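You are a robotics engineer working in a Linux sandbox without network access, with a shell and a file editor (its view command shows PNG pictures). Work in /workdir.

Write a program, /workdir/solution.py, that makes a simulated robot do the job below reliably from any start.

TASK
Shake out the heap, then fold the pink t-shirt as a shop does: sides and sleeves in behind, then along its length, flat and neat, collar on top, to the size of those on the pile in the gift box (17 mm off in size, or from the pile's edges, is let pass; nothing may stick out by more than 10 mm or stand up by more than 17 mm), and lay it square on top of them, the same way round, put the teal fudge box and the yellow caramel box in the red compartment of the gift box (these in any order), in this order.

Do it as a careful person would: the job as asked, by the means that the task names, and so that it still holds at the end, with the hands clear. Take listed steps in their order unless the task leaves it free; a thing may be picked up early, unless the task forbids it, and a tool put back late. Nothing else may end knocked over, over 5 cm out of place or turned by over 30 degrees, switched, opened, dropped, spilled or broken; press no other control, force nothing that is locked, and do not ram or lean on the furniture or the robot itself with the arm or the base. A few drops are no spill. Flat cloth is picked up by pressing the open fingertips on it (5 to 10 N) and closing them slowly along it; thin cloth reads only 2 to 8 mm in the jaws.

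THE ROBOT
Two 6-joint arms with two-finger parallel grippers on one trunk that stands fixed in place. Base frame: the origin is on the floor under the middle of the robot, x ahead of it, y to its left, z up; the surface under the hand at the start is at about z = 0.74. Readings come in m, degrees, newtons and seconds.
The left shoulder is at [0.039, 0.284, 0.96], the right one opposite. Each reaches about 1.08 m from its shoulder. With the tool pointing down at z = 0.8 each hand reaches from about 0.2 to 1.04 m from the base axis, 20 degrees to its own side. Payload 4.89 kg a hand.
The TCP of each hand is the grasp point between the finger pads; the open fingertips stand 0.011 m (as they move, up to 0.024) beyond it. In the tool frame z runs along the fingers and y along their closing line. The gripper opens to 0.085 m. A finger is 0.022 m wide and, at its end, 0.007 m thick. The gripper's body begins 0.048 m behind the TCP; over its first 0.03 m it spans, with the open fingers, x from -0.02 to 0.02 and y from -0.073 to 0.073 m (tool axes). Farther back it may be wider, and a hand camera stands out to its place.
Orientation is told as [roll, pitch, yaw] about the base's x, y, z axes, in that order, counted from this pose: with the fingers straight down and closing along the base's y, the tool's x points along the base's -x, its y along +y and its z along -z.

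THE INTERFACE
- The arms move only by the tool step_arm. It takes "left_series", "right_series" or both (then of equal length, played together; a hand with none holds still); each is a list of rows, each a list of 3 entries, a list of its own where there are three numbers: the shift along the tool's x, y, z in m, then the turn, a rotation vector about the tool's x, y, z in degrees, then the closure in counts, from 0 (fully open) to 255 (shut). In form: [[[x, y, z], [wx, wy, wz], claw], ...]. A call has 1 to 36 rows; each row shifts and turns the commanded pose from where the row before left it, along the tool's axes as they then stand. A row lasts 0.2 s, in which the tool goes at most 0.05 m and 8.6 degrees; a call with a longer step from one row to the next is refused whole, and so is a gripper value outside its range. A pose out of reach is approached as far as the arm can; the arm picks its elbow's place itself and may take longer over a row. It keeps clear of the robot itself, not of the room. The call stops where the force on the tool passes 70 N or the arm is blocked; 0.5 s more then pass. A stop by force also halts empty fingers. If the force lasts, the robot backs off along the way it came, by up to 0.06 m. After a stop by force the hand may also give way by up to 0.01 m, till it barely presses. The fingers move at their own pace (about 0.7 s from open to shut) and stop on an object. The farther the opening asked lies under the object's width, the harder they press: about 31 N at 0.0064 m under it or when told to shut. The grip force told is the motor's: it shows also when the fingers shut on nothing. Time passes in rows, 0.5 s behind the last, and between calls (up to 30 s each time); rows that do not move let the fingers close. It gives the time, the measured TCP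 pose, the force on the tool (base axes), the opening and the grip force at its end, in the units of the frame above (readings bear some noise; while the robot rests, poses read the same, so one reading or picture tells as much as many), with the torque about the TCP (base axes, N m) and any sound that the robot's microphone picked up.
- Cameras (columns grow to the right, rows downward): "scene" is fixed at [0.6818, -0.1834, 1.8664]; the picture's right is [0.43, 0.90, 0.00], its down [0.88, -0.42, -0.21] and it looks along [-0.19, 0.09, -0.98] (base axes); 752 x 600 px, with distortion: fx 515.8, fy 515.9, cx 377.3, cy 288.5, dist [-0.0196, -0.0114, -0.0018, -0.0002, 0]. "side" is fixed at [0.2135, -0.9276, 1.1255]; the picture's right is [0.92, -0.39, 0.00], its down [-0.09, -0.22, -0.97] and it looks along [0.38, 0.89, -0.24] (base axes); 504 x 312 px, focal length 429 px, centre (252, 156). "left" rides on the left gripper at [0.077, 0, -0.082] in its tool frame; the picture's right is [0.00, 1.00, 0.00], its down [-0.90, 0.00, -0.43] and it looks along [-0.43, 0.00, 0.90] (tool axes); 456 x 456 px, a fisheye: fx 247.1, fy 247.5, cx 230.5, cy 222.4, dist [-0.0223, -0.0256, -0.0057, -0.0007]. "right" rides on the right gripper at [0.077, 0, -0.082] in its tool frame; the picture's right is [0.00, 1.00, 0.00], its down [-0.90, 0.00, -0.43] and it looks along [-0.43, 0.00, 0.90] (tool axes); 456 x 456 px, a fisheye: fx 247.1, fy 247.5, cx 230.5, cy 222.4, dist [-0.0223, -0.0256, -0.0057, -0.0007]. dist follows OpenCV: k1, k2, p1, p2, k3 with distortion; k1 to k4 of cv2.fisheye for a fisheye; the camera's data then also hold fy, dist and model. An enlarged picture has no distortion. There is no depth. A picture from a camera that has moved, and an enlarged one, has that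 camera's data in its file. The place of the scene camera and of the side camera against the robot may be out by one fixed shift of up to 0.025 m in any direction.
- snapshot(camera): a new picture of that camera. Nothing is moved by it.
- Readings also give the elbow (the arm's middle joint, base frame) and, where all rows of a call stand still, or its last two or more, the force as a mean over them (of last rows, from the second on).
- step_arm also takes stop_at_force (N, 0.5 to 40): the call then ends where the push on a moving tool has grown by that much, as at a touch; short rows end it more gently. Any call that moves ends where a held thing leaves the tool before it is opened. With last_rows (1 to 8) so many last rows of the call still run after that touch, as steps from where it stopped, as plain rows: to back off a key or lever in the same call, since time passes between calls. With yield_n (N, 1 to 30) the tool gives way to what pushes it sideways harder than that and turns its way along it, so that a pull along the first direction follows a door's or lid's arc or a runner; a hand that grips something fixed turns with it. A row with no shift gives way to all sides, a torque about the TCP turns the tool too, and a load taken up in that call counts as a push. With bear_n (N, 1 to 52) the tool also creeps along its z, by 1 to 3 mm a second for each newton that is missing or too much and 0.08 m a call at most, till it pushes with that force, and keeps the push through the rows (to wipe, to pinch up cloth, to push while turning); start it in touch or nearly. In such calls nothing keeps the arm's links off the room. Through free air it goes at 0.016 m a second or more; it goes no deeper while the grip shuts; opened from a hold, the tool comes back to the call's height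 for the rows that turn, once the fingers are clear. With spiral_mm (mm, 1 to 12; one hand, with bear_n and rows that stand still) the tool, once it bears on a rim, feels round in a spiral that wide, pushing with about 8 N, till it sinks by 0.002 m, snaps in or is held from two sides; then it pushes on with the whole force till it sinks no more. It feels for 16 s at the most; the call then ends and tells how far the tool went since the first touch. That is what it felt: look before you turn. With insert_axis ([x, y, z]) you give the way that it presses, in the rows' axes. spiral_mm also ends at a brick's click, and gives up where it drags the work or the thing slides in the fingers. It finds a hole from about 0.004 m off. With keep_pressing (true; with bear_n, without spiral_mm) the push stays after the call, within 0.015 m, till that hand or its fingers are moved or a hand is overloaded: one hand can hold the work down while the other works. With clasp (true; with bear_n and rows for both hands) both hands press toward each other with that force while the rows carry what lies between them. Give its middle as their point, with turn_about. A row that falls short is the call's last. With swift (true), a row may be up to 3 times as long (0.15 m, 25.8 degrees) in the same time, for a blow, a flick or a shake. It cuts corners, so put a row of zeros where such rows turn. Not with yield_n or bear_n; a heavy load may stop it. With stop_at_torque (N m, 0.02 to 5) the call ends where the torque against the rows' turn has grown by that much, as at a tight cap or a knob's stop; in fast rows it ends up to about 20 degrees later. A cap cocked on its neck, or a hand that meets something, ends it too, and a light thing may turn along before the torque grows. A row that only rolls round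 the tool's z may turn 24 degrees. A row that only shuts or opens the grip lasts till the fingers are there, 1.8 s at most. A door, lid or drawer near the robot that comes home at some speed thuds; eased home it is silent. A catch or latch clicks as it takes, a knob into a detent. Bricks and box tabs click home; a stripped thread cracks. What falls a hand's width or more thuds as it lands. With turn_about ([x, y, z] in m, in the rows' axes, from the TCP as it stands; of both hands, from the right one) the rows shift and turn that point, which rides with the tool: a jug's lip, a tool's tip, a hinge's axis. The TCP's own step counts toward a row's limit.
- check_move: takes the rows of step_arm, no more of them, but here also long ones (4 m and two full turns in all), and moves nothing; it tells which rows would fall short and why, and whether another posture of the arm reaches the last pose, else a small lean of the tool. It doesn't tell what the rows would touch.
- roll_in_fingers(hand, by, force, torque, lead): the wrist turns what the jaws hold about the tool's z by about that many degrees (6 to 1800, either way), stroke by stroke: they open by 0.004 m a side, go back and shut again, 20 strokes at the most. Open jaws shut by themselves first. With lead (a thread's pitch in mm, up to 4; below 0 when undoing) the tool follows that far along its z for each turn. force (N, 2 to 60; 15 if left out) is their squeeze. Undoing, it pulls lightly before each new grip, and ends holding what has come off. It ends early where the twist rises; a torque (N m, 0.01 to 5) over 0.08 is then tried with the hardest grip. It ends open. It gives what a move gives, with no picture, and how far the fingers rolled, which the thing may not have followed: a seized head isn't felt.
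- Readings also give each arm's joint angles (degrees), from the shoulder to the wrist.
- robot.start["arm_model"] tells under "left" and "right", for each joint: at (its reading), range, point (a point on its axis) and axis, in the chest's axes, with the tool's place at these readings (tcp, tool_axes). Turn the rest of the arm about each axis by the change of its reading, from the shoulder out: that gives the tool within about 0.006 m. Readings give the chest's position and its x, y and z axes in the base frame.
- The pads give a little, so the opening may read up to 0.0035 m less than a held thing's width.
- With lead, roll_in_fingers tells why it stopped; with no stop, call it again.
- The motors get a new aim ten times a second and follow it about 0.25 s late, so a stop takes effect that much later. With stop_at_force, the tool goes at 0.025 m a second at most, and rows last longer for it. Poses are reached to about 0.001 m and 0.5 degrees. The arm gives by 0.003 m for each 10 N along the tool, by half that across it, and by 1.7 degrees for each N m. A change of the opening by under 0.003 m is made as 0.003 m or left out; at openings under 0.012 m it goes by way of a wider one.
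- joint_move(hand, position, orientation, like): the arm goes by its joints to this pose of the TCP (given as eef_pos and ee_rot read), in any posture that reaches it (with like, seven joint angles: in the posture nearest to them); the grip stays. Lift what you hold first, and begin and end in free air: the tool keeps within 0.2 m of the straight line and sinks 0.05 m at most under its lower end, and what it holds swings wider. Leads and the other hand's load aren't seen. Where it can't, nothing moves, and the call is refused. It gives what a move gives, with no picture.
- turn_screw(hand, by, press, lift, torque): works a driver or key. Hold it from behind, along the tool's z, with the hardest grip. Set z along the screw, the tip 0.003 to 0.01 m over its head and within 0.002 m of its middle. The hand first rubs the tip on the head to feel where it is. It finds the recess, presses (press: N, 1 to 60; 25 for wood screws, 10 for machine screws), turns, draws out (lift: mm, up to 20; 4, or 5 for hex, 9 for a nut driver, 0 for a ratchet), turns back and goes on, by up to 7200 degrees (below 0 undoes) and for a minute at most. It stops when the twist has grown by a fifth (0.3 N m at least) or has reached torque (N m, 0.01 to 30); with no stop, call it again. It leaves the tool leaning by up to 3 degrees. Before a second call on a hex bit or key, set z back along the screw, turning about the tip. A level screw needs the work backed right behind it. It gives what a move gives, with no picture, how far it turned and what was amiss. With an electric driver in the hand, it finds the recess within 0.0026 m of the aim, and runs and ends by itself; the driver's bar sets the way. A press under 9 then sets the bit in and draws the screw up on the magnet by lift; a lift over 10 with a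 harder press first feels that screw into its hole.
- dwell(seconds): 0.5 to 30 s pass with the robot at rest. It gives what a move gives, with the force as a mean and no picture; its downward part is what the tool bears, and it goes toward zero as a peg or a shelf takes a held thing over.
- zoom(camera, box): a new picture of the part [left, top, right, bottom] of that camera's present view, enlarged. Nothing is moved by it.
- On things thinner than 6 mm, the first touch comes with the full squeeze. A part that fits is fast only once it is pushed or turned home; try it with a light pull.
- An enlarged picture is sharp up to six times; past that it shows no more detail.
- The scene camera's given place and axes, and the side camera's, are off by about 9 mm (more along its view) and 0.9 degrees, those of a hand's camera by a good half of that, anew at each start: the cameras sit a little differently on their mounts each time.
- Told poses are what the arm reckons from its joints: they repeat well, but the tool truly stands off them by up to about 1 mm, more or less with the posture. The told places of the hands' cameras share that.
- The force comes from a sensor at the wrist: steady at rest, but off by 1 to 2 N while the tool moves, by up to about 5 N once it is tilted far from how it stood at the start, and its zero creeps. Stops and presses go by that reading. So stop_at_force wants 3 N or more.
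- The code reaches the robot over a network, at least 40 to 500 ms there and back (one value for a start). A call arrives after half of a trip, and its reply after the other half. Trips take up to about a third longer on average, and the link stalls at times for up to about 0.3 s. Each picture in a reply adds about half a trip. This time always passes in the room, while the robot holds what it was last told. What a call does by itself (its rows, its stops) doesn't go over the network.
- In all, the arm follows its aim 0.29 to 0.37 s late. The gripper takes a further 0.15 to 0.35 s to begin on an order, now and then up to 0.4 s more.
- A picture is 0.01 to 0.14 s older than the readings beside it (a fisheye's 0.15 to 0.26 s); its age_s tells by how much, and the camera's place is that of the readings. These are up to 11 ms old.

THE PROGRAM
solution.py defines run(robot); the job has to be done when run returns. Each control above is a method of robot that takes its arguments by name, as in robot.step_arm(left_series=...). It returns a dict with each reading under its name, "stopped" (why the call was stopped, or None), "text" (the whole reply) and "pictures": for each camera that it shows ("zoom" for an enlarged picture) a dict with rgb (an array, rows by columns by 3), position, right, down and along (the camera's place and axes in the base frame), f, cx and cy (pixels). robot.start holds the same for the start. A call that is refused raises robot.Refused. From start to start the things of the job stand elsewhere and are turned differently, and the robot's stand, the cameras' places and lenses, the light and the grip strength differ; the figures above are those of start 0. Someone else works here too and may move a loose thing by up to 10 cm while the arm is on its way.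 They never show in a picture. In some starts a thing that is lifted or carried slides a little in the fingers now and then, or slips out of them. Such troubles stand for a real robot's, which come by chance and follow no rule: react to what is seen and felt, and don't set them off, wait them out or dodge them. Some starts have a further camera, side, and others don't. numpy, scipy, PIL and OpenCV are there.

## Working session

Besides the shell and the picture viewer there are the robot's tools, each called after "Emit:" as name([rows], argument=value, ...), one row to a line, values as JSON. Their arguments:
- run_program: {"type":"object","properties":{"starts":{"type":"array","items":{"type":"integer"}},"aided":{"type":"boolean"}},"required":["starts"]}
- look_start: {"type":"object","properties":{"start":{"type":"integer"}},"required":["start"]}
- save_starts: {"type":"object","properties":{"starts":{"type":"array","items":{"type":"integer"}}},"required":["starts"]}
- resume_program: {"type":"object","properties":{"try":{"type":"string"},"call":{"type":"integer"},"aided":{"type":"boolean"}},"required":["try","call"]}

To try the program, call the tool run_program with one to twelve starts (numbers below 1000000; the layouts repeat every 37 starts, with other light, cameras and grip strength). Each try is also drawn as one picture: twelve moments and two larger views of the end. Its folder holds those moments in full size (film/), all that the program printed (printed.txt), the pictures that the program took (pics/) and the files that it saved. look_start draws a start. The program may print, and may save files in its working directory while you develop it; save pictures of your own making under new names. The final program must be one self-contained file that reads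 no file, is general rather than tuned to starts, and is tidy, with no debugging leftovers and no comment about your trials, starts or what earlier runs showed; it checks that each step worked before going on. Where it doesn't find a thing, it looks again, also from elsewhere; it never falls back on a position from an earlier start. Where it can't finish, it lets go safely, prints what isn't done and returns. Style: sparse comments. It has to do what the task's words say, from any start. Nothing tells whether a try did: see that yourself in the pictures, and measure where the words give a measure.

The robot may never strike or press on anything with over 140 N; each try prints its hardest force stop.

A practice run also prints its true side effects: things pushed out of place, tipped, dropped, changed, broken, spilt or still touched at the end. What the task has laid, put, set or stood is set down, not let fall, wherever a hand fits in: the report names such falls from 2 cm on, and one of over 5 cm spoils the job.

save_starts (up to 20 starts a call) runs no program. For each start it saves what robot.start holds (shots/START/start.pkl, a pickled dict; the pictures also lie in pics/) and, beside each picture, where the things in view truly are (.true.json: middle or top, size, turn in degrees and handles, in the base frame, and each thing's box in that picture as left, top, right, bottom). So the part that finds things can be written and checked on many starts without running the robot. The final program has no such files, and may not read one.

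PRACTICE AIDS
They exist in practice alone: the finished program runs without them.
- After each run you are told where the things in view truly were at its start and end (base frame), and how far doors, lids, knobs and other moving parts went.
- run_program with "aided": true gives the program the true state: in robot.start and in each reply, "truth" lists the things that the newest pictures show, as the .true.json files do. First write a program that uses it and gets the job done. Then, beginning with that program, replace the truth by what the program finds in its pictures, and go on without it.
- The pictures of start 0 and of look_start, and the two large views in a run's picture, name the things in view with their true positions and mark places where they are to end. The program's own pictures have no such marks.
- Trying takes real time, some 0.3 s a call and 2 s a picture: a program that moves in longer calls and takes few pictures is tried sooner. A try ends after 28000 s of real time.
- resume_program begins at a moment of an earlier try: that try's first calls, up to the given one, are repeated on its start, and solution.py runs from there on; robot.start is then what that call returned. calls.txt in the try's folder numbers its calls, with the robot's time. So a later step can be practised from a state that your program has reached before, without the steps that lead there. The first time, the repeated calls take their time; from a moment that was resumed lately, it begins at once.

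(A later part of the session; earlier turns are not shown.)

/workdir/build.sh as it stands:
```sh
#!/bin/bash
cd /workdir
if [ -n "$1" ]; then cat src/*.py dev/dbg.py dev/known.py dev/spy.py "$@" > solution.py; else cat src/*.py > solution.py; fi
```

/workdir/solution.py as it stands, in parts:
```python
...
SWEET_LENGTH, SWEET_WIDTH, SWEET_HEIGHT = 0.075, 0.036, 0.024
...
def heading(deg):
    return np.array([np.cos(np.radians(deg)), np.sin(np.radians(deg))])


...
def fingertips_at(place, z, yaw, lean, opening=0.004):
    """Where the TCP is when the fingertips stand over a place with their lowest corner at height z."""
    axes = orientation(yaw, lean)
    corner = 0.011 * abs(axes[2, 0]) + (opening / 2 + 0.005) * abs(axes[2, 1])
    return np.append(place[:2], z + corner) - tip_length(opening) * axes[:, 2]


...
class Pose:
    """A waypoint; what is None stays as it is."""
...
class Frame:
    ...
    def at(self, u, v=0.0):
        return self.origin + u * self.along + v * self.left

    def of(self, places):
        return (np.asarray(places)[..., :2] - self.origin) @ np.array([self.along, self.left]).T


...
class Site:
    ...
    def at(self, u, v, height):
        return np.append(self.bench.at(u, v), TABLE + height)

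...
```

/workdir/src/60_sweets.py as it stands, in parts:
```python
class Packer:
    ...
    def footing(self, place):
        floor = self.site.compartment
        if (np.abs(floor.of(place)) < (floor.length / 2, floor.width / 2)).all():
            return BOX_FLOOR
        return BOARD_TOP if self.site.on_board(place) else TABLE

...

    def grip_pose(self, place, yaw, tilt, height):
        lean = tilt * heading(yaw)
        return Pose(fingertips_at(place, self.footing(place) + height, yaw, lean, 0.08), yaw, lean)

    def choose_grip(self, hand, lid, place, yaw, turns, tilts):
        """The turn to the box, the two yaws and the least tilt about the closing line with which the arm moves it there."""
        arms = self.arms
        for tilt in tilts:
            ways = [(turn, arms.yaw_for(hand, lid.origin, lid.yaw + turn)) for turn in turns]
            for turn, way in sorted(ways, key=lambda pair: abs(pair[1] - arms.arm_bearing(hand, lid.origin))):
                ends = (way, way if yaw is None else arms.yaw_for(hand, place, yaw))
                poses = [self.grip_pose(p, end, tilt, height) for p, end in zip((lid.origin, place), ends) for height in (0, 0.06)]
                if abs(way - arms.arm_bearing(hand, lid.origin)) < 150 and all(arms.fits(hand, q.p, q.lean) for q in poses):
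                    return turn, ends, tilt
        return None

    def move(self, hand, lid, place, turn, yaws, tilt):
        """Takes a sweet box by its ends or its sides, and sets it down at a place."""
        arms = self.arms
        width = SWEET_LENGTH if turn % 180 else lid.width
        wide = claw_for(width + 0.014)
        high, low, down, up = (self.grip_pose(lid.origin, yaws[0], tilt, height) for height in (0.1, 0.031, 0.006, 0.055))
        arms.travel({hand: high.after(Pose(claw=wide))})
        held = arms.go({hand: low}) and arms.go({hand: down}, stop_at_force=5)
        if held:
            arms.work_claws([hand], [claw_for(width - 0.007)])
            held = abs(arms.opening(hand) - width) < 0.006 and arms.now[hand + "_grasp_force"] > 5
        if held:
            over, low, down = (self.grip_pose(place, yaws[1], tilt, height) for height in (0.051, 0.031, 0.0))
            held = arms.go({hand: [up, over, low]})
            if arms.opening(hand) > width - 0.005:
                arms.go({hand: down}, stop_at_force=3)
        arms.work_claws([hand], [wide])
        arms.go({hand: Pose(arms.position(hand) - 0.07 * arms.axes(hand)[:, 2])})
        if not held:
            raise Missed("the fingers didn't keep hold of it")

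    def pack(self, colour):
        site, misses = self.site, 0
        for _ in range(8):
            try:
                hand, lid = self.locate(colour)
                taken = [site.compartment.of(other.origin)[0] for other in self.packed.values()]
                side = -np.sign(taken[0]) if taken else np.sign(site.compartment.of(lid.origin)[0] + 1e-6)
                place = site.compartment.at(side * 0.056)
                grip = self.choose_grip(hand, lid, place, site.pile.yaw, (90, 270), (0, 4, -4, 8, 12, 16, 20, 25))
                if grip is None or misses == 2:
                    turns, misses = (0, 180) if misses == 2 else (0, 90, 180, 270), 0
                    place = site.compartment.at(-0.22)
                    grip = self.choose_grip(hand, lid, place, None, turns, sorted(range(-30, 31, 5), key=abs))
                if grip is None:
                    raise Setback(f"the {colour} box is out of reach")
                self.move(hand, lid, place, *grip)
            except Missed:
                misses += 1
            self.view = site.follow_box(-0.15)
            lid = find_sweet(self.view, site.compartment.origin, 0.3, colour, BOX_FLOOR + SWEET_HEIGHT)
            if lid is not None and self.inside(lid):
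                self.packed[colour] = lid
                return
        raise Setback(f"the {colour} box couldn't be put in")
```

```bash
cd /workdir && cat dev/spy.py dev/dbg.py dev/known.py dev/sweets.py dev/lib.py dev/mont.py dev/probe.py; ls runs | tail -30; cat runs/018_start14/log.txt; cat runs/018_start14/printed.txt
```

```text
import pickle, traceback
_run=run
class G: views={}; last=None; robot=None; site=None; V={}
def wrapm(cls,name,after=None,before=None):
    f=getattr(cls,name)
    def g(s,*a,**k):
        if before: before(s,*a,**k)
        r=f(s,*a,**k)
        if after: after(s,r,*a,**k)
        return r
    g.__name__=name; setattr(cls,name,g)
def fr(f): return None if f is None else f'({f.origin[0]:.4f},{f.origin[1]:.4f}) yaw {f.yaw:.1f} size {f.length:.4f} x {f.width:.4f}'
def _gap(A,ways,**kw):
    g=A.room({h:w if isinstance(w,list) else [w] for h,w in ways.items()})
    if g<0.015: LOG('  gap',round(g,3))
wrapm(Arms,'go',before=_gap)
def _view(s,v,h):
    G.last=v; G.views[G.robot.n]=dict(v.__dict__)
wrapm(Eyes,'view',_view)
def plan(c,half,z,yaw): cv2.imwrite(f'plan_{G.robot.n:03d}.png',G.last.plan(Grid(c,half,0.001,yaw),z)[:,:,::-1])
def extra(p,half,cams=('side',)):
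    for name in cams:
        c=G.robot.start['pictures'].get(name)
        if not c: continue
        v=View(c); u=v.project(p); r=half*c['f']/norm(p-v.position); H,Wd=v.rgb.shape[:2]; ry=r*(0.6 if name=='side' else 0.9)
        box=[int(x) for x in (max(0,u[0]-r),max(0,u[1]-ry),min(Wd,u[0]+r),min(H,u[1]+ry))]
        if box[2]-box[0]>30 and box[3]-box[1]>30:
            cv2.imwrite(f'{name}_{G.robot.n:03d}.png',G.robot.zoom(camera=name,box=box)['pictures']['zoom']['rgb'][:,:,::-1])
wrapm(Eyes,'true_height',lambda s,r,h,*a: LOG('HEIGHT',h,s.offset[h].round(4)))
def _site(s,r,a): G.site=s; LOG('SITE',{h:o.round(4) for h,o in s.eyes.offset.items()},'bench',fr(s.bench),'edge',round(s.edge,3))
wrapm(Site,'__init__',_site)
wrapm(Site,'measure_pile',lambda s,r: LOG('PILE',fr(s.pile),'| COMP',fr(s.compartment)))
def _follow(s,r,*a): LOG('FOLLOW',fr(s.pile),'| COMP',fr(s.compartment)); plan(s.pile.at(-0.06),0.24,PILE_TOP+0.018,s.pile.yaw)
wrapm(Site,'follow_box',_follow)
def _see(s,r,z=0.745,h=0):
    plan(s.middle,0.3,z,s.bench.yaw); q=s.bench.of(r[1]); LOG('SEEN',q.min(0).round(3),q.max(0).round(3),'body',fr(body_of(r[1],s.bench)))
wrapm(Folder,'see',_see)
wrapm(Folder,'fold_grips',lambda s,r,*a: LOG('GRIPS',{h:(round(y),l.round()) for h,(y,l) in r.items()}))
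def _bundle(s,view,o,frame,z):
    b=squared(o,frame); LOG('BUNDLE',fr(b),'out %.4f print %.4f'%(sticking_out(o,b),print_area(view,o,z)),'vs pile',G.site.pile.of(b.origin).round(4),round(b.yaw-G.site.pile.yaw,1))
wrapm(Folder,'see_bundle',before=_bundle)
for _n in 'take_up shake_by_one_cuff take_second_cuff shake_by_both_cuffs smooth fold_left fold_right fold_length lay_on_pile square_up put_down'.split():
    wrapm(Folder,_n,before=lambda s,_n=_n: LOG('STEP',_n,'call',G.robot.n))
wrapm(Folder,'take_second_cuff',lambda s,r: plan(s.middle+0.05*s.bench.left,0.3,0.75,s.bench.yaw))
wrapm(Packer,'move',before=lambda s,h,l,p,*a: LOG('MOVE',h,p.round(3),a))
def _locate(s,r,c):
    T=G.robot.T and G.robot.th(c); LOG('LID',c,r[0],fr(r[1]),*(['err',(1000*r[1].of(T['centre'][:2])).round(1),round(wrap(r[1].yaw-T['yaw'],180),1)] if T else []))
wrapm(Packer,'locate',_locate)
_fc=find_cuff
def find_cuff(*a):
    r=_fc(*a); LOG('CUFF %.1f'%r[0],fr(r[1]),r[2]); return r
_si=Setback.__init__
def _init(s,*a): _si(s,*a); LOG('SETBACK',type(s).__name__,*a)
Setback.__init__=_init
def main(robot): _run(robot)
def run(robot):
    G.robot=robot=Spy(robot)
    try: main(robot)
    except Exception:
        LOG(traceback.format_exc())
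        if type(robot.r).__name__=='Fake': raise
    finally: pickle.dump(G.views,open('views.pkl','wb'))

import time


_log=open('log.txt','w')
def LOG(*a):
    _log.write(' '.join(str(x) for x in a)+'\n'); _log.flush()
class Spy:
    def __init__(s,r):
        s.r=r; s.start=r.start; s.Refused=r.Refused; s.n=0; s.t0=time.time(); s.T={}; s.keep(r.start)
    def keep(s,o):
        for t in o.get('truth') or []: s.T[t['name']]=t
    def __getattr__(s,name):
        f=getattr(s.r,name)
        def call(**kw):
            o=f(**kw); s.n+=1; s.keep(o)
            n=max([len(v) for k,v in kw.items() if k.endswith('series')]+[0])
            opt={k:v for k,v in kw.items() if not k.endswith('series')}
            LOG(f"[{s.n}] {name} n={n} {opt} wall {time.time()-s.t0:.0f} t={o.get('time')}")
            for h in HANDS:
                if h+'_series' in kw: LOG('    ',h,o[h+'_eef_pos'],o[h+'_ee_rot'],o[h+'_ft_force'],o[h+'_opening'],o[h+'_grasp_force'])
            for ln in o['text'].split('\n'):
                if ln and not ln.startswith(('left_','right_','time','chest','pictures','left joints allow','right joints allow','truth','taken','stops so far')) and 'f, cx and cy' not in ln: LOG('     >',ln[:200])
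            if name=='step_arm' or name=='zoom':
                for t in o.get('truth') or []:
                    if 'pink' in t['name'] and t!=getattr(s,'_l',None): LOG('    T',t['own_corners'],t['neck'],t['lies_open'],t['top_z']); s._l=t
            return o
        return call
    def th(s,k): return next(v for n,v in s.T.items() if k in n)
def zoom_at(robot,c,p,half):
    d=np.asarray(p)-c['position']; z=d@c['along']; u=np.array([c['cx']+c['f']*(d@c['right'])/z,c['cy']+c['f']*(d@c['down'])/z]); r=half*c['f']/z
    return robot.zoom(camera='scene',box=[int(x) for x in (max(0,u[0]-r),max(0,u[1]-r),min(752,u[0]+r),min(600,u[1]+r))])['pictures']['zoom']

KNOWN={0: {'cam': [0.6818, -0.1834, 1.8664], 'comp': {'top': [0.505, 0.264, 0.752], 'yaw': -94.0}, 'pile': {'centre': [0.668, 0.252, 0.783], 'yaw': -93.0}, 'heap': [0.827, -0.43, 0.772], 'own': [[0.842, -0.508, 0.741], [0.825, -0.437, 0.741], [0.919, -0.368, 0.741], [0.758, -0.495, 0.741]]}, 1: {'cam': [0.0962, 0.0969, 1.7854], 'comp': {'top': [0.399, 0.274, 0.752], 'yaw': -87.0}, 'pile': {'centre': [0.562, 0.281, 0.783], 'yaw': -87.0}, 'heap': [0.726, -0.335, 0.772], 'own': [[0.715, -0.414, 0.741], [0.722, -0.341, 0.741], [0.833, -0.307, 0.741], [0.64, -0.373, 0.741]]}, 2: {'cam': [0.8302, -0.2058, 1.8492], 'comp': {'top': [0.923, 0.212, 0.752], 'yaw': -132.0}, 'pile': {'centre': [1.044, 0.103, 0.783], 'yaw': -131.4}, 'heap': [0.613, -0.433, 0.772], 'own': [[0.562, -0.493, 0.741], [0.606, -0.435, 0.741], [0.719, -0.466, 0.741], [0.52, -0.419, 0.741]]}, 3: {'cam': [0.5877, -0.243, 1.8319], 'comp': {'top': [0.46, 0.241, 0.752], 'yaw': -81.0}, 'pile': {'centre': [0.621, 0.266, 0.783], 'yaw': -80.0}, 'heap': [0.744, -0.4, 0.772], 'own': [[0.751, -0.479, 0.741], [0.74, -0.407, 0.741], [0.841, -0.348, 0.741], [0.668, -0.458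, 0.741]]}, 4: {'cam': [0.759, -0.4414, 2.1132], 'comp': {'top': [0.454, 0.121, 0.752], 'yaw': -92.0}, 'pile': {'centre': [0.617, 0.113, 0.783], 'yaw': -92.0}, 'heap': [0.765, -0.458, 0.772], 'own': [[0.77, -0.537, 0.741], [0.761, -0.465, 0.741], [0.863, -0.407, 0.741], [0.688, -0.514, 0.741]]}, 5: {'cam': [0.5283, -0.3248, 1.779], 'comp': {'top': [0.406, 0.26, 0.752], 'yaw': -97.0}, 'pile': {'centre': [0.567, 0.239, 0.783], 'yaw': -97.0}, 'heap': [0.696, -0.32, 0.772], 'own': [[0.73, -0.391, 0.741], [0.695, -0.327, 0.741], [0.769, -0.237, 0.741], [0.646, -0.399, 0.741]]}, 6: {'cam': [0.1306, 0.0671, 1.7962], 'comp': {'top': [0.505, 0.201, 0.752], 'yaw': -87.0}, 'pile': {'centre': [0.668, 0.208, 0.783], 'yaw': -87.0}, 'heap': [0.786, -0.467, 0.772], 'own': [[0.776, -0.546, 0.741], [0.782, -0.473, 0.741], [0.893, -0.438, 0.741], [0.7, -0.506, 0.741]]}, 7: {'cam': [0.498, -0.3528, 1.787], 'comp': {'top': [0.459, 0.327, 0.752], 'yaw': -93.0}, 'pile': {'centre': [0.622, 0.318, 0.783], 'yaw': -92.0}, 'heap': [0.742, -0.312, 0.772], 'own': [[0.726, -0.389, 0.741], [0.737, -0.317, 0.741], [0.85, -0.29, 0.741], [0.653, -0.345, 0.741]]}, 8: {'cam': [0.2818, -0.1273, 1.8217], 'comp': {'top': [0.543, 0.219, 0.752], 'yaw': -88.0}, 'pile': {'centre': [0.706, 0.223, 0.783], 'yaw': -88.0}, 'heap': [0.854, -0.403, 0.772], 'own': [[0.889, -0.474, 0.741], [0.854, -0.41, 0.741], [0.926, -0.319, 0.741], [0.805, -0.483, 0.741]]}, 9: {'cam': [0.5422, -0.2828, 1.8049], 'comp': {'top': [0.457, 0.255, 0.752], 'yaw': -93.0}, 'pile': {'centre': [0.62, 0.245, 0.783], 'yaw': -93.0}, 'heap': [0.735, -0.347, 0.772], 'own': [[0.708, -0.422, 0.741], [0.729, -0.352, 0.741], [0.845, -0.339, 0.741], [0.642, -0.368, 0.741]]}, 10: {'cam': [0.4609, 0.2578, 1.8528], 'comp': {'top': [0.848, 0.286, 0.752], 'yaw':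 -132.0}, 'pile': {'centre': [0.969, 0.177, 0.783], 'yaw': -131.4}, 'heap': [0.557, -0.312, 0.772], 'own': [[0.517, -0.381, 0.741], [0.55, -0.316, 0.741], [0.666, -0.326, 0.741], [0.462, -0.315, 0.741]]}, 11: {'cam': [0.4498, 0.2002, 1.8265], 'comp': {'top': [0.399, 0.253, 0.752], 'yaw': -86.0}, 'pile': {'centre': [0.562, 0.262, 0.783], 'yaw': -86.0}, 'heap': [0.659, -0.303, 0.772], 'own': [[0.642, -0.38, 0.741], [0.654, -0.308, 0.741], [0.767, -0.282, 0.741], [0.57, -0.334, 0.741]]}, 12: {'cam': [0.3472, 0.0985, 1.857], 'comp': {'top': [0.351, 0.181, 0.752], 'yaw': -88.0}, 'pile': {'centre': [0.514, 0.184, 0.783], 'yaw': -88.0}, 'heap': [0.575, -0.413, 0.772], 'own': [[0.554, -0.49, 0.741], [0.57, -0.418, 0.741], [0.684, -0.397, 0.741], [0.485, -0.441, 0.741]]}, 13: {'cam': [0.0513, 0.0001, 1.8132], 'comp': {'top': [0.359, 0.208, 0.752], 'yaw': -99.0}, 'pile': {'centre': [0.52, 0.182, 0.783], 'yaw': -98.0}, 'heap': [0.647, -0.37, 0.772], 'own': [[0.657, -0.448, 0.741], [0.644, -0.377, 0.741], [0.743, -0.314, 0.741], [0.574, -0.429, 0.741]]}, 14: {'cam': [0.2326, -0.0573, 1.8698], 'comp': {'top': [0.351, 0.235, 0.752], 'yaw': -94.0}, 'pile': {'centre': [0.513, 0.222, 0.783], 'yaw': -94.0}, 'heap': [0.652, -0.422, 0.772], 'own': [[0.676, -0.498, 0.741], [0.65, -0.43, 0.741], [0.736, -0.35, 0.741], [0.591, -0.494, 0.741]]}, 15: {'cam': [0.8972, 0.0384, 1.8273], 'comp': {'top': [0.701, 0.257, 0.752], 'yaw': -94.0}, 'pile': {'centre': [0.863, 0.245, 0.783], 'yaw': -93.0}, 'heap': [0.993, -0.368, 0.772], 'own': [[0.976, -0.445, 0.741], [0.988, -0.373, 0.741], [1.101, -0.347, 0.741], [0.904, -0.4, 0.741]]}, 16: {'cam': [0.3649, -0.0014, 1.8632], 'comp': {'top': [0.401, 0.18, 0.752], 'yaw': -90.0}, 'pile': {'centre': [0.565, 0.179, 0.783], 'yaw': -90.0}, 'heap': [0.73, -0.449,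 0.772], 'own': [[0.705, -0.524, 0.741], [0.725, -0.454, 0.741], [0.84, -0.44, 0.741], [0.639, -0.471, 0.741]]}, 17: {'cam': [0.8182, 0.0585, 1.8217], 'comp': {'top': [0.548, 0.264, 0.752], 'yaw': -93.0}, 'pile': {'centre': [0.711, 0.255, 0.783], 'yaw': -92.0}, 'heap': [0.871, -0.382, 0.772], 'own': [[0.892, -0.459, 0.741], [0.869, -0.389, 0.741], [0.958, -0.314, 0.741], [0.807, -0.451, 0.741]]}, 18: {'cam': [0.5038, -0.3497, 1.8135], 'comp': {'top': [0.45, 0.282, 0.752], 'yaw': -94.0}, 'pile': {'centre': [0.612, 0.269, 0.783], 'yaw': -94.0}, 'heap': [0.756, -0.368, 0.772], 'own': [[0.774, -0.445, 0.741], [0.754, -0.375, 0.741], [0.845, -0.302, 0.741], [0.69, -0.435, 0.741]]}, 19: {'cam': [0.6451, -0.2239, 1.7911], 'comp': {'top': [0.403, 0.321, 0.752], 'yaw': -96.0}, 'pile': {'centre': [0.565, 0.303, 0.783], 'yaw': -95.0}, 'heap': [0.718, -0.335, 0.772], 'own': [[0.749, -0.408, 0.741], [0.717, -0.343, 0.741], [0.794, -0.256, 0.741], [0.664, -0.413, 0.741]]}}
def which(sc): return min(KNOWN,key=lambda i: norm(np.array(KNOWN[i]["cam"])-sc["position"]))

def main(robot):
    arms=Arms(robot); site=Site(arms); site.measure_pile(); P=Packer(site)
    for c in ('teal','yellow'): P.pack(c)
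    LOG('END',robot.th('teal'),robot.th('yellow'),robot.th('compartment'))
import glob,json,pickle,sys,os
for _f in sorted(glob.glob('/workdir/src/*.py')): exec(open(_f).read())
sys.path.insert(0,'/workdir/dev')
from viz import load
from mont import mont
def start(i): return pickle.load(open(f'/workdir/shots/{i}/start.pkl','rb'))
def truth(i):
    T={}
    for f in glob.glob(f'/workdir/shots/{i}/pics/*.true.json'):
        for t in json.load(open(f))['things']: T[t['name']]=t
    return lambda k: next((v for n,v in T.items() if k in n),None)
def bgr(x): return np.ascontiguousarray(x[:,:,::-1])
def gray(x,lo,hi): return cv2.cvtColor(np.clip((x-lo)/(hi-lo)*255,0,255).astype(np.uint8),cv2.COLOR_GRAY2BGR)
def views(run):
    out={}
    for k,d in pickle.load(open(f'/workdir/runs/{run}/views.pkl','rb')).items():
        v=View.__new__(View); v.__dict__.update(d); out[k]=v
    return out
def px(g,p): return tuple(int(round(x)) for x in g.pixel(p))
exec(open('/workdir/dev/known.py').read())
f3=lambda x: np.round(np.array(x)*1000).astype(int).tolist()
import re
def logged(run):
    """call number -> last truth at or before it"""
    out={}; n=0; T=None
    for l in open(f'/workdir/runs/{run}/log.txt'):
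        m=re.match(r'\[(\d+)\]',l)
        if m: n=int(m[1]); out[n]=T
        if l.startswith('    T'):
            m=re.match(r'\s*T (\[\[.*\]\]) (\[[^\]]*\])',l); T=np.array(json.loads(m[1])+[json.loads(m[2])]); out[n]=T
    return out
def bench_of(run):
    l=next(l for l in open(f'/workdir/runs/{run}/log.txt') if l.startswith('OFFSET'))
    m=re.search(r"bench \{'origin': array\(\[([^,]*),([^\]]*)\]\), 'yaw': (?:np.float64\()?([-0-9.e]*)",l); return Frame([float(m[1]),float(m[2])],float(m[3]))
import sys,cv2,numpy as np
def mont(files,out='/workdir/dev/v.jpg',h=450,cols=3):
    ims=[cv2.imread(f) if isinstance(f,str) else f for f in files]
    ims=[cv2.resize(i,(int(i.shape[1]*h/i.shape[0]),h),interpolation=cv2.INTER_AREA) for i in ims]
    rows=[np.hstack(ims[i:i+cols]) for i in range(0,len(ims),cols)]
    W=max(r.shape[1] for r in rows)
    cv2.imwrite(out,np.vstack([np.pad(r,((0,0),(0,W-r.shape[1]),(0,0))) for r in rows]),[1,88])
if __name__=='__main__': mont(sys.argv[3:],h=int(sys.argv[1]),cols=int(sys.argv[2]))

def main(robot):
    A=Arms(robot); R=robot.r
    def probe(h,p,yaw,lean=(0,0)):
        rows=[]; here,ax=A.position(h),A.axes(h)
        for q in (np.array([p[0],p[1],0.9]),np.array(p)):
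            to=orientation(yaw,lean); rows.append([(ax.T@(q-here)).tolist(),Rotation.from_matrix(ax.T@to).as_rotvec(degrees=True).tolist(),0]); here,ax=q,to
        t=R.check_move(**{h+'_series':rows})['text']
        import re
        m=re.findall(r'row \d+: ([^)]*)\)',t)
        return '|'.join(x.replace('the arm would ','').replace('short by ','')[:48] for x in m) or ('ok' if 'short' not in t else t[:200])
    A.travel({'left':Pose([0.4,0.3,0.95],0,(0,0),0),'right':A.parked('right')})
    for b in (-45,-25):
        for r in (0.28,0.26,0.24,0.22,0.2):
            p=np.append(A.base['left'][:2]+r*heading(b),0.767)
            LOG('L',b,r,[probe('left',p,y) for y in (-90,0,70)])
    for park in [(0.36,0.42,1.08),(0.4,0.42,1.25),(0.33,0.36,1.2),(0.06,0.75,1.08),(0.55,0.42,1.3)]:
        A.travel({'left':Pose(park,A.arm_bearing('left',np.array(park)),(0,0),0),'right':Pose([0.45,0.0,0.92],40,(0,0),0)})
        LOG('PARK',park,A.position('left'),A.now['left_joint angles'])
        for t,y in [((0.27,0.24),0),((0.265,0.289),64),((0.26,0.33),0),((0.26,0.33),90)]:
            LOG('   R',t,y,probe('right',np.array([*t,0.767]),y),int(1000*A.gap({'left':(A.position('left'),A.axes('left')),'right':(np.array([*t,0.8]),orientation(y,(0,0)))})))
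014_start5
014_start7
014_start9
015_start1
015_start11
015_start18
015_start19
015_start7
015_start9
< truncated lines 176-216 >
...pshot n=0 {'camera': 'left'} wall 26 t=None
[12] step_arm n=6 {'swift': True} wall 28 t=14.2
     left [0.5747, 0.0981, 1.0782] [0.1, -0.3, -4.0] [-0.2, 0.4, 0.0] 0.0853 0.2
     right [0.4499, -0.5006, 1.0808] [0.2, 0.0, -20.0] [0.3, -0.1, -0.2] 0.0853 0.1
[13] snapshot n=0 {'camera': 'left'} wall 29 t=None
HEIGHT left [-0.0051 -0.0003 -0.0001]
SITE {'left': array([-0.0051, -0.0003, -0.0001]), 'right': array([-0.0004, -0.0019, -0.    ])} bench (0.2057,-0.1657) yaw -3.8 size 0.0000 x 0.0000 edge 0.216
[14] step_arm n=5 {'swift': True} wall 31 t=16.1
     left [0.5343, 0.2214, 1.0779] [-0.2, 0.1, -4.0] [-0.4, -0.4, -0.5] 0.0853 0.1
     right [0.4502, -0.5001, 1.0791] [0.1, 0.0, -20.0] [-0.3, -0.2, -0.1] 0.0853 0.1
[15] snapshot n=0 {'camera': 'left'} wall 33 t=None
PILE (0.5108,0.2233) yaw -4.0 size 0.2321 x 0.1906 | COMP (0.3488,0.2357) yaw 86.0 size 0.2382 x 0.0488
[16] step_arm n=4 {'swift': True} wall 35 t=18.1
     left [0.4383, 0.2282, 1.0772] [-0.2, 0.0, -4.1] [-0.8, 0.5, -0.1] 0.0853 0.1
     right [0.4501, -0.5003, 1.0802] [0.1, 0.0, -20.0] [-0.3, -0.5, -0.2] 0.0853 0.0
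[17] snapshot n=0 {'camera': 'left'} wall 37 t=None
FOLLOW (0.5108,0.2233) yaw -4.0 size 0.2321 x 0.1906 | COMP (0.3488,0.2357) yaw 86.0 size 0.2382 x 0.0488
[18] step_arm n=5 {'swift': True} wall 40 t=20.3
     left [0.3378, 0.2847, 0.9883] [0.3, 0.0, -3.6] [0.0, -0.1, 0.2] 0.0853 0.0
     right [0.4498, -0.4998, 1.0799] [-0.3, -0.1, -20.0] [0.2, 0.1, -0.2] 0.0853 0.1
[19] snapshot n=0 {'camera': 'left'} wall 41 t=None
LID teal left (0.2626,0.2895) yaw 154.0 size 0.0760 x 0.0370 err [-2.4 -0.6] 0.0
MOVE left [0.334 0.016] (180, (np.float64(-25.974388122558565), np.float64(-25.974388122558565)), -15)
[20] step_arm n=4 {'swift': True} wall 43 t=22.1
     left [0.2653, 0.2888, 0.8628] [0.1, 14.9, -26.1] [0.4, 0.3, 0.0] 0.0513 0.0
[21] step_arm n=2 {} wall 45 t=23.3
     left [0.2657, 0.2879, 0.794] [0.1, 15.0, -26.0] [0.6, 0.4, -0.1] 0.0513 0.1
[22] step_arm n=1 {'stop_at_force': 5} wall 48 t=25.3
     left [0.2655, 0.2876, 0.7705] [0.1, 14.9, -26.1] [-0.3, 0.3, 0.7] 0.0513 0.0
     > stopped in row 1 (left hand): the force on the tool changed by as much as was asked; the commanded pose now lies on the row's line, as far along as the tool got
[23] step_arm n=1 {} wall 50 t=26.2
     left [0.2655, 0.2875, 0.7705] [0.1, 14.9, -26.0] [-0.3, 0.2, 0.5] 0.0513 0.1
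[24] step_arm n=2 {} wall 52 t=27.3
     left [0.2816, 0.2804, 0.8377] [0.2, 14.8, -26.0] [-0.3, 0.1, -0.8] 0.0513 0.0
SETBACK Missed the fingers didn't keep hold of it
[25] step_arm n=6 {'swift': True} wall 54 t=29.3
     left [0.4404, 0.2293, 1.0776] [-0.4, 0.3, -3.9] [-0.6, 0.6, 0.0] 0.0853 0.0
     right [0.4501, -0.4999, 1.0798] [0.1, 0.0, -20.0] [-0.1, 0.2, -0.3] 0.0853 0.0
[26] snapshot n=0 {'camera': 'left'} wall 56 t=None
FOLLOW (0.5108,0.2233) yaw -4.0 size 0.2321 x 0.1906 | COMP (0.3488,0.2357) yaw 86.0 size 0.2382 x 0.0488
[27] step_arm n=5 {'swift': True} wall 59 t=31.8
     left [0.3383, 0.2847, 0.9879] [0.1, 0.2, -3.9] [-0.7, 0.4, 0.1] 0.0853 0.1
     right [0.4498, -0.5, 1.0799] [0.1, 0.0, -19.9] [-0.3, 0.0, -0.3] 0.0853 0.1
[28] snapshot n=0 {'camera': 'left'} wall 61 t=None
LID teal left (0.2625,0.2893) yaw 153.4 size 0.0765 x 0.0370 err [-2.4 -0.8] -0.6
MOVE left [0.334 0.016] (180, (np.float64(-26.5650482177735), np.float64(-26.5650482177735)), -15)
[29] step_arm n=4 {'swift': True} wall 64 t=34.3
     left [0.2653, 0.2879, 0.863] [0.1, 14.8, -26.7] [0.5, 0.0, -0.3] 0.0513 0.1
[30] step_arm n=2 {} wall 65 t=35.4
     left [0.2653, 0.2892, 0.7939] [-0.1, 15.2, -26.2] [-0.3, -0.1, -0.2] 0.0513 0.1
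[31] step_arm n=1 {'stop_at_force': 5} wall 68 t=37.4
     left [0.2658, 0.2877, 0.7703] [0.0, 15.0, -26.7] [0.5, -0.6, 1.2] 0.0513 0.0
     > stopped in row 1 (left hand): the force on the tool changed by as much as was asked; the commanded pose now lies on the row's line, as far along as the tool got
[32] step_arm n=1 {} wall 70 t=38.3
     left [0.2657, 0.2878, 0.7703] [0.0, 15.0, -26.7] [0.5, -0.3, 0.8] 0.0513 0.0
[33] step_arm n=2 {} wall 72 t=39.5
     left [0.2817, 0.2795, 0.8383] [0.0, 14.9, -26.7] [-0.3, -0.1, -0.4] 0.0513 0.0
SETBACK Missed the fingers didn't keep hold of it
[34] step_arm n=6 {'swift': True} wall 74 t=41.5
     left [0.4378, 0.2269, 1.0775] [0.2, 0.2, -4.1] [-0.5, -0.1, 0.0] 0.0853 0.1
     right [0.45, -0.5003, 1.0799] [0.1, 0.0, -20.0] [-0.3, -0.1, -0.4] 0.0853 0.0
[35] snapshot n=0 {'camera': 'left'} wall 76 t=None
FOLLOW (0.5108,0.2233) yaw -4.0 size 0.2321 x 0.1906 | COMP (0.3488,0.2357) yaw 86.0 size 0.2382 x 0.0488
[36] step_arm n=5 {'swift': True} wall 79 t=43.9
     left [0.3389, 0.2845, 0.9877] [0.1, -0.3, -4.1] [-0.3, 0.3, 0.3] 0.0853 0.0
     right [0.4499, -0.4999, 1.0801] [0.1, 0.0, -19.9] [-0.2, 0.1, -0.4] 0.0853 0.0
[37] snapshot n=0 {'camera': 'left'} wall 81 t=None
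LID teal left (0.2630,0.2895) yaw 154.1 size 0.0765 x 0.0370 err [-2.  -0.4] 0.1
MOVE left [0.334 0.016] (180, (np.float64(-25.86634826660152), np.float64(-25.86634826660152)), -15)
[38] step_arm n=4 {'swift': True} wall 83 t=45.8
     left [0.2655, 0.2873, 0.8636] [-0.1, 15.1, -25.6] [0.2, 0.0, -0.2] 0.0513 0.0
[39] step_arm n=2 {} wall 84 t=46.9
     left [0.2658, 0.2883, 0.7935] [-0.1, 15.1, -26.1] [0.2, -0.1, 0.0] 0.0513 0.1
[40] step_arm n=1 {'stop_at_force': 5} wall 88 t=48.9
     left [0.2666, 0.2881, 0.7705] [0.0, 15.0, -26.1] [0.2, 0.0, 0.3] 0.0513 0.1
     > stopped in row 1 (left hand): the force on the tool changed by as much as was asked; the commanded pose now lies on the row's line, as far along as the tool got
[41] step_arm n=1 {} wall 90 t=49.8
     left [0.2666, 0.2882, 0.7705] [-0.1, 15.0, -26.1] [0.2, 0.1, 0.2] 0.0513 0.1
[42] step_arm n=2 {} wall 92 t=51.0
     left [0.2825, 0.2805, 0.8381] [0.0, 14.9, -26.0] [-0.2, 0.5, -0.5] 0.0513 0.1
SETBACK Missed the fingers didn't keep hold of it
[43] step_arm n=6 {'swift': True} wall 94 t=53.0
     left [0.4382, 0.2291, 1.0787] [0.0, -0.1, -3.7] [-0.5, -0.3, -0.5] 0.0853 0.0
     right [0.45, -0.5002, 1.0801] [0.1, 0.0, -20.0] [0.0, -0.2, -0.3] 0.0853 0.2
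[44] snapshot n=0 {'camera': 'left'} wall 96 t=None
FOLLOW (0.5108,0.2233) yaw -4.0 size 0.2321 x 0.1906 | COMP (0.3488,0.2357) yaw 86.0 size 0.2382 x 0.0488
[45] step_arm n=5 {'swift': True} wall 99 t=55.4
     left [0.3393, 0.2838, 0.9873] [-0.1, 0.1, -4.1] [-0.6, 0.3, 0.1] 0.0853 0.1
     right [0.45, -0.4999, 1.08] [0.1, 0.0, -19.9] [0.0, -0.4, -0.6] 0.0853 0.1
[46] snapshot n=0 {'camera': 'left'} wall 100 t=None
LID teal left (0.2629,0.2894) yaw 154.0 size 0.0760 x 0.0370 err [-2.1 -0.6] 0.0
MOVE left [0.334 0.016] (180, (np.float64(-25.974403381347727), np.float64(-25.974403381347727)), -15)
[47] step_arm n=4 {'swift': True} wall 102 t=57.2
     left [0.2655, 0.289, 0.8632] [0.2, 15.0, -25.8] [0.0, 0.4, 0.3] 0.0513 0.1
[48] step_arm n=2 {} wall 104 t=58.4
     left [0.2659, 0.288, 0.7936] [0.2, 15.1, -25.8] [0.7, 0.4, 0.6] 0.0513 0.0
[49] step_arm n=1 {'stop_at_force': 5} wall 107 t=60.4
     left [0.2656, 0.2872, 0.7706] [-0.2, 14.9, -26.3] [-0.6, -0.1, 1.7] 0.0513 0.1
     > stopped in row 1 (left hand): the force on the tool changed by as much as was asked; the commanded pose now lies on the row's line, as far along as the tool got
[50] step_arm n=1 {} wall 110 t=61.4
     left [0.2656, 0.2872, 0.7706] [-0.3, 14.8, -26.4] [-0.7, -0.4, 1.2] 0.0513 0.0
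[51] step_arm n=2 {} wall 112 t=62.5
     left [0.2816, 0.2799, 0.8386] [-0.2, 14.7, -26.3] [0.4, -0.1, -0.8] 0.0513 0.1
SETBACK Missed the fingers didn't keep hold of it
[52] step_arm n=6 {'swift': True} wall 114 t=64.5
     left [0.4395, 0.2283, 1.0768] [0.0, 0.4, -4.0] [-0.5, 0.0, 0.0] 0.0853 0.0
     right [0.45, -0.5, 1.0799] [0.1, 0.0, -20.0] [-0.1, -0.4, -0.5] 0.0853 0.0
[53] snapshot n=0 {'camera': 'left'} wall 116 t=None
FOLLOW (0.5108,0.2233) yaw -4.0 size 0.2321 x 0.1906 | COMP (0.3488,0.2357) yaw 86.0 size 0.2382 x 0.0488
[54] step_arm n=5 {'swift': True} wall 119 t=67.0
     left [0.339, 0.2843, 0.9882] [-0.1, -0.2, -4.0] [-0.7, -0.2, -0.2] 0.0853 0.1
     right [0.45, -0.4996, 1.0799] [0.1, 0.0, -19.9] [-0.1, -0.1, -0.4] 0.0853 0.2
[55] snapshot n=0 {'camera': 'left'} wall 120 t=None
LID teal left (0.2627,0.2893) yaw 153.4 size 0.0765 x 0.0370 err [-2.2 -0.8] -0.6
MOVE left [0.334 0.016] (180, (np.float64(-26.56504821777341), np.float64(-26.56504821777341)), -15)
[56] step_arm n=4 {'swift': True} wall 123 t=68.8
     left [0.2651, 0.288, 0.8625] [0.1, 15.0, -26.6] [0.3, 0.1, -0.1] 0.0513 0.0
[57] step_arm n=2 {} wall 124 t=69.9
     left [0.2662, 0.2879, 0.794] [0.1, 15.1, -26.5] [0.4, 0.6, -0.2] 0.0513 0.1
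[58] step_arm n=1 {'stop_at_force': 5} wall 127 t=71.9
     left [0.2653, 0.288, 0.7706] [0.1, 15.0, -26.6] [0.1, 0.4, 0.6] 0.0513 0.0
     > stopped in row 1 (left hand): the force on the tool changed by as much as was asked; the commanded pose now lies on the row's line, as far along as the tool got
[59] step_arm n=1 {} wall 129 t=72.8
     left [0.2653, 0.2879, 0.7706] [0.1, 15.0, -26.5] [0.2, 0.0, 0.5] 0.0513 0.4
[60] step_arm n=2 {} wall 131 t=74.0
     left [0.2817, 0.28, 0.838] [0.2, 14.8, -26.5] [-0.3, 0.3, -0.5] 0.0513 0.0
SETBACK Missed the fingers didn't keep hold of it
[61] step_arm n=6 {'swift': True} wall 133 t=76.0
     left [0.4395, 0.2292, 1.0776] [-0.2, 0.3, -3.8] [-0.5, 0.3, -0.2] 0.0853 0.0
     right [0.4502, -0.5001, 1.0801] [0.1, 0.0, -20.0] [-0.4, 0.1, -0.4] 0.0853 0.0
[62] snapshot n=0 {'camera': 'left'} wall 135 t=None
FOLLOW (0.5108,0.2233) yaw -4.0 size 0.2321 x 0.1906 | COMP (0.3488,0.2357) yaw 86.0 size 0.2382 x 0.0488
[63] step_arm n=5 {'swift': True} wall 138 t=78.5
     left [0.3387, 0.2848, 0.988] [0.1, -0.2, -3.8] [0.1, 0.3, -0.4] 0.0853 0.1
     right [0.4502, -0.4997, 1.0801] [0.1, 0.0, -19.9] [-0.5, -0.2, -0.4] 0.0853 0.1
[64] snapshot n=0 {'camera': 'left'} wall 140 t=None
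LID teal left (0.2630,0.2893) yaw 154.0 size 0.0760 x 0.0370 err [-1.9 -0.6] -0.0
MOVE left [0.334 0.016] (180, (np.float64(-26.0033340454101), np.float64(-26.0033340454101)), -15)
[65] step_arm n=4 {'swift': True} wall 142 t=80.4
     left [0.2655, 0.2876, 0.8631] [-0.1, 15.0, -26.4] [0.0, -0.1, 0.3] 0.0513 0.0
[66] step_arm n=2 {} wall 144 t=81.5
     left [0.2656, 0.2887, 0.7939] [-0.1, 15.1, -25.8] [0.5, 0.1, 0.0] 0.0513 0.0
[67] step_arm n=1 {'stop_at_force': 5} wall 147 t=83.5
     left [0.2661, 0.2875, 0.7707] [0.0, 15.0, -25.8] [-0.5, 0.0, 0.7] 0.0513 0.1
     > stopped in row 1 (left hand): the force on the tool changed by as much as was asked; the commanded pose now lies on the row's line, as far along as the tool got
[68] step_arm n=1 {} wall 149 t=84.5
     left [0.266, 0.2875, 0.7707] [0.0, 14.9, -25.8] [-0.4, -0.2, 1.0] 0.0513 0.1
[69] step_arm n=2 {} wall 150 t=85.7
     left [0.2823, 0.2796, 0.8385] [0.0, 14.8, -25.8] [0.2, 0.3, -0.1] 0.0513 0.0
SETBACK Missed the fingers didn't keep hold of it
[70] step_arm n=6 {'swift': True} wall 153 t=87.7
     left [0.4384, 0.2268, 1.0772] [0.2, 0.4, -4.2] [-0.8, 0.4, 0.0] 0.0853 0.1
     right [0.4504, -0.5002, 1.08] [0.1, 0.0, -20.0] [-0.4, -0.1, -0.4] 0.0853 0.0
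[71] snapshot n=0 {'camera': 'left'} wall 155 t=None
FOLLOW (0.5108,0.2233) yaw -4.0 size 0.2321 x 0.1906 | COMP (0.3488,0.2357) yaw 86.0 size 0.2382 x 0.0488
[72] step_arm n=5 {'swift': True} wall 158 t=90.3
     left [0.3393, 0.2845, 0.9878] [0.1, -0.1, -4.2] [0.1, 0.3, -0.7] 0.0853 0.0
     right [0.4499, -0.4998, 1.0798] [0.1, 0.0, -19.9] [-0.3, 0.0, -0.3] 0.0853 0.1
[73] snapshot n=0 {'camera': 'left'} wall 160 t=None
LID teal left (0.2629,0.2893) yaw 153.4 size 0.0760 x 0.0370 err [-2.  -0.6] -0.6
MOVE left [0.334 0.016] (180, (np.float64(-26.565048217773466), np.float64(-26.565048217773466)), -15)
[74] step_arm n=4 {'swift': True} wall 162 t=92.3
     left [0.2656, 0.2879, 0.8625] [-0.2, 14.7, -26.6] [0.0, 0.3, -0.3] 0.0513 0.1
[75] step_arm n=2 {} wall 164 t=93.4
     left [0.2657, 0.2878, 0.794] [0.1, 15.2, -26.4] [0.3, 0.1, 0.2] 0.0513 0.0
[76] step_arm n=1 {'stop_at_force': 5} wall 168 t=95.4
     left [0.2663, 0.2876, 0.7705] [0.0, 15.1, -26.4] [0.3, 0.5, 0.1] 0.0513 0.0
     > stopped in row 1 (left hand): the force on the tool changed by as much as was asked; the commanded pose now lies on the row's line, as far along as the tool got
[77] step_arm n=1 {} wall 170 t=96.3
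     left [0.2661, 0.2876, 0.7705] [0.1, 15.1, -26.4] [0.1, 0.8, 0.4] 0.0513 0.0
[78] step_arm n=2 {} wall 172 t=97.5
     left [0.2822, 0.2799, 0.8388] [0.1, 15.0, -26.3] [-0.1, 0.0, -0.3] 0.0513 0.2
SETBACK Missed the fingers didn't keep hold of it
[79] step_arm n=6 {'swift': True} wall 175 t=99.5
     left [0.4374, 0.2282, 1.0774] [-0.1, 0.0, -4.2] [-0.1, 0.1, -0.8] 0.0853 0.0
     right [0.4494, -0.5004, 1.0799] [0.1, 0.0, -20.0] [-0.1, 0.2, -0.6] 0.0853 0.0
[80] snapshot n=0 {'camera': 'left'} wall 177 t=None
FOLLOW (0.5108,0.2233) yaw -4.0 size 0.2321 x 0.1906 | COMP (0.3488,0.2357) yaw 86.0 size 0.2382 x 0.0488
[81] step_arm n=5 {'swift': True} wall 181 t=102.1
     left [0.3394, 0.2847, 0.9877] [-0.1, 0.0, -4.2] [-0.1, 0.2, -0.3] 0.0853 0.1
     right [0.4505, -0.4993, 1.0805] [0.1, 0.0, -19.9] [-0.4, 0.0, -0.1] 0.0853 0.1
[82] snapshot n=0 {'camera': 'left'} wall 182 t=None
LID teal left (0.2631,0.2892) yaw 153.5 size 0.0760 x 0.0365 err [-1.8 -0.6] -0.5
MOVE left [0.334 0.016] (180, (np.float64(-26.463348388671903), np.float64(-26.463348388671903)), -15)
[83] step_arm n=4 {'swift': True} wall 184 t=104.1
     left [0.2656, 0.288, 0.8633] [0.1, 15.0, -26.5] [0.4, 0.1, -0.1] 0.05 0.1
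[84] step_arm n=2 {} wall 185 t=105.3
     left [0.2662, 0.2873, 0.7941] [0.1, 15.1, -26.4] [0.3, 0.1, -0.1] 0.05 0.0
[85] step_arm n=1 {'stop_at_force': 5} wall 189 t=107.2
     left [0.266, 0.2877, 0.7708] [0.1, 15.0, -26.4] [1.1, 0.3, 0.7] 0.05 0.1
     > stopped in row 1 (left hand): the force on the tool changed by as much as was asked; the commanded pose now lies on the row's line, as far along as the tool got
[86] step_arm n=1 {} wall 191 t=108.2
     left [0.2657, 0.2876, 0.7708] [0.1, 15.0, -26.4] [0.8, 0.6, 0.4] 0.05 0.1
[87] step_arm n=2 {} wall 192 t=109.4
     left [0.2825, 0.2803, 0.8387] [0.2, 14.9, -26.3] [0.3, 0.6, -1.2] 0.05 0.1
SETBACK Missed the fingers didn't keep hold of it
[88] step_arm n=6 {'swift': True} wall 195 t=111.4
     left [0.4386, 0.2295, 1.0771] [-0.2, 0.2, -3.8] [-0.2, 0.2, -0.5] 0.0853 0.0
     right [0.45, -0.4999, 1.0801] [0.1, 0.0, -20.0] [0.1, 0.1, -0.3] 0.0853 0.1
[89] snapshot n=0 {'camera': 'left'} wall 197 t=None
FOLLOW (0.5108,0.2233) yaw -4.0 size 0.2321 x 0.1906 | COMP (0.3488,0.2357) yaw 86.0 size 0.2382 x 0.0488
SETBACK Setback the teal box couldn't be put in
Traceback (most recent call last):
  File "solution.py", line 1300, in run
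    try: main(robot)
         ~~~~^^^^^^^
  File "solution.py", line 1308, in main
    for c in ('teal','yellow'): P.pack(c)
                                ~~~~~~^^^
  File "solution.py", line 1189, in pack
    raise Setback(f"the {colour} box couldn't be put in")
<run_path>.Setback: the teal box couldn't be put in
```

```bash
cd /workdir && python - <<'E'
import re
p='src/60_sweets.py'; s=open(p).read()
s=s.replace('''    def grip_pose(self, place, yaw, tilt, height):
        lean = tilt * heading(yaw)
        return Pose(fingertips_at(place, self.footing(place) + height, yaw, lean, 0.08), yaw, lean)
''','''    def against_wall(self, lid):
        """Whether the gift box's wall leaves no room for a finger at one of the sweet box's ends."""
        along, across = self.site.compartment.of([lid.at(u, v) for u in (0.06, -0.06) for v in (0.011, -0.011)]).T
        return ((np.abs(along) < 0.13) & (across < 0.032)).any()

    def grip_pose(self, place, turn, yaw, tilt, height):
        lean, width = tilt * heading(yaw), SWEET_LENGTH if turn % 180 else SWEET_WIDTH
        return Pose(fingertips_at(place, self.footing(place) + height, yaw, lean, width + 0.005), yaw, lean)
''')
s=s.replace('''poses = [self.grip_pose(p, end, tilt, height) for p, end in zip((lid.origin, place), ends) for height in (0, 0.06)]''',
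'''poses = [self.grip_pose(p, turn, end, tilt, z) for p, end in zip((lid.origin, place), ends) for z in (0, 0.06)]''')
s=s.replace('self.grip_pose(lid.origin, yaws[0], tilt, height) for height in','self.grip_pose(lid.origin, turn, yaws[0], tilt, z) for z in')
s=s.replace('self.grip_pose(place, yaws[1], tilt, height) for height in','self.grip_pose(place, turn, yaws[1], tilt, z) for z in')
s=s.replace('''                if grip is None or misses == 2:
                    turns, misses = (0, 180) if misses == 2 else (0, 90, 180, 270), 0
''','''                by_sides = misses == 2 or self.against_wall(lid)
                if grip is None or by_sides:
                    turns, misses = (0, 180) if by_sides else (0, 90, 180, 270), 0
''')
open(p,'w').write(s)
E
: > dev/full.py; ./build.sh dev/full.py; python -c "import ast;ast.parse(open('solution.py').read())"; python -m pyflakes solution.py 2>/dev/null | head
cat > dev/lg.sh <<'E'
#!/bin/bash
# brief log of a run
grep -v -E '^\[|^     (left|right)|^    T|^     >' /workdir/runs/$1/log.txt | cut -c1-${2:-170}
E
chmod +x dev/lg.sh
```

```text
(no output)
```

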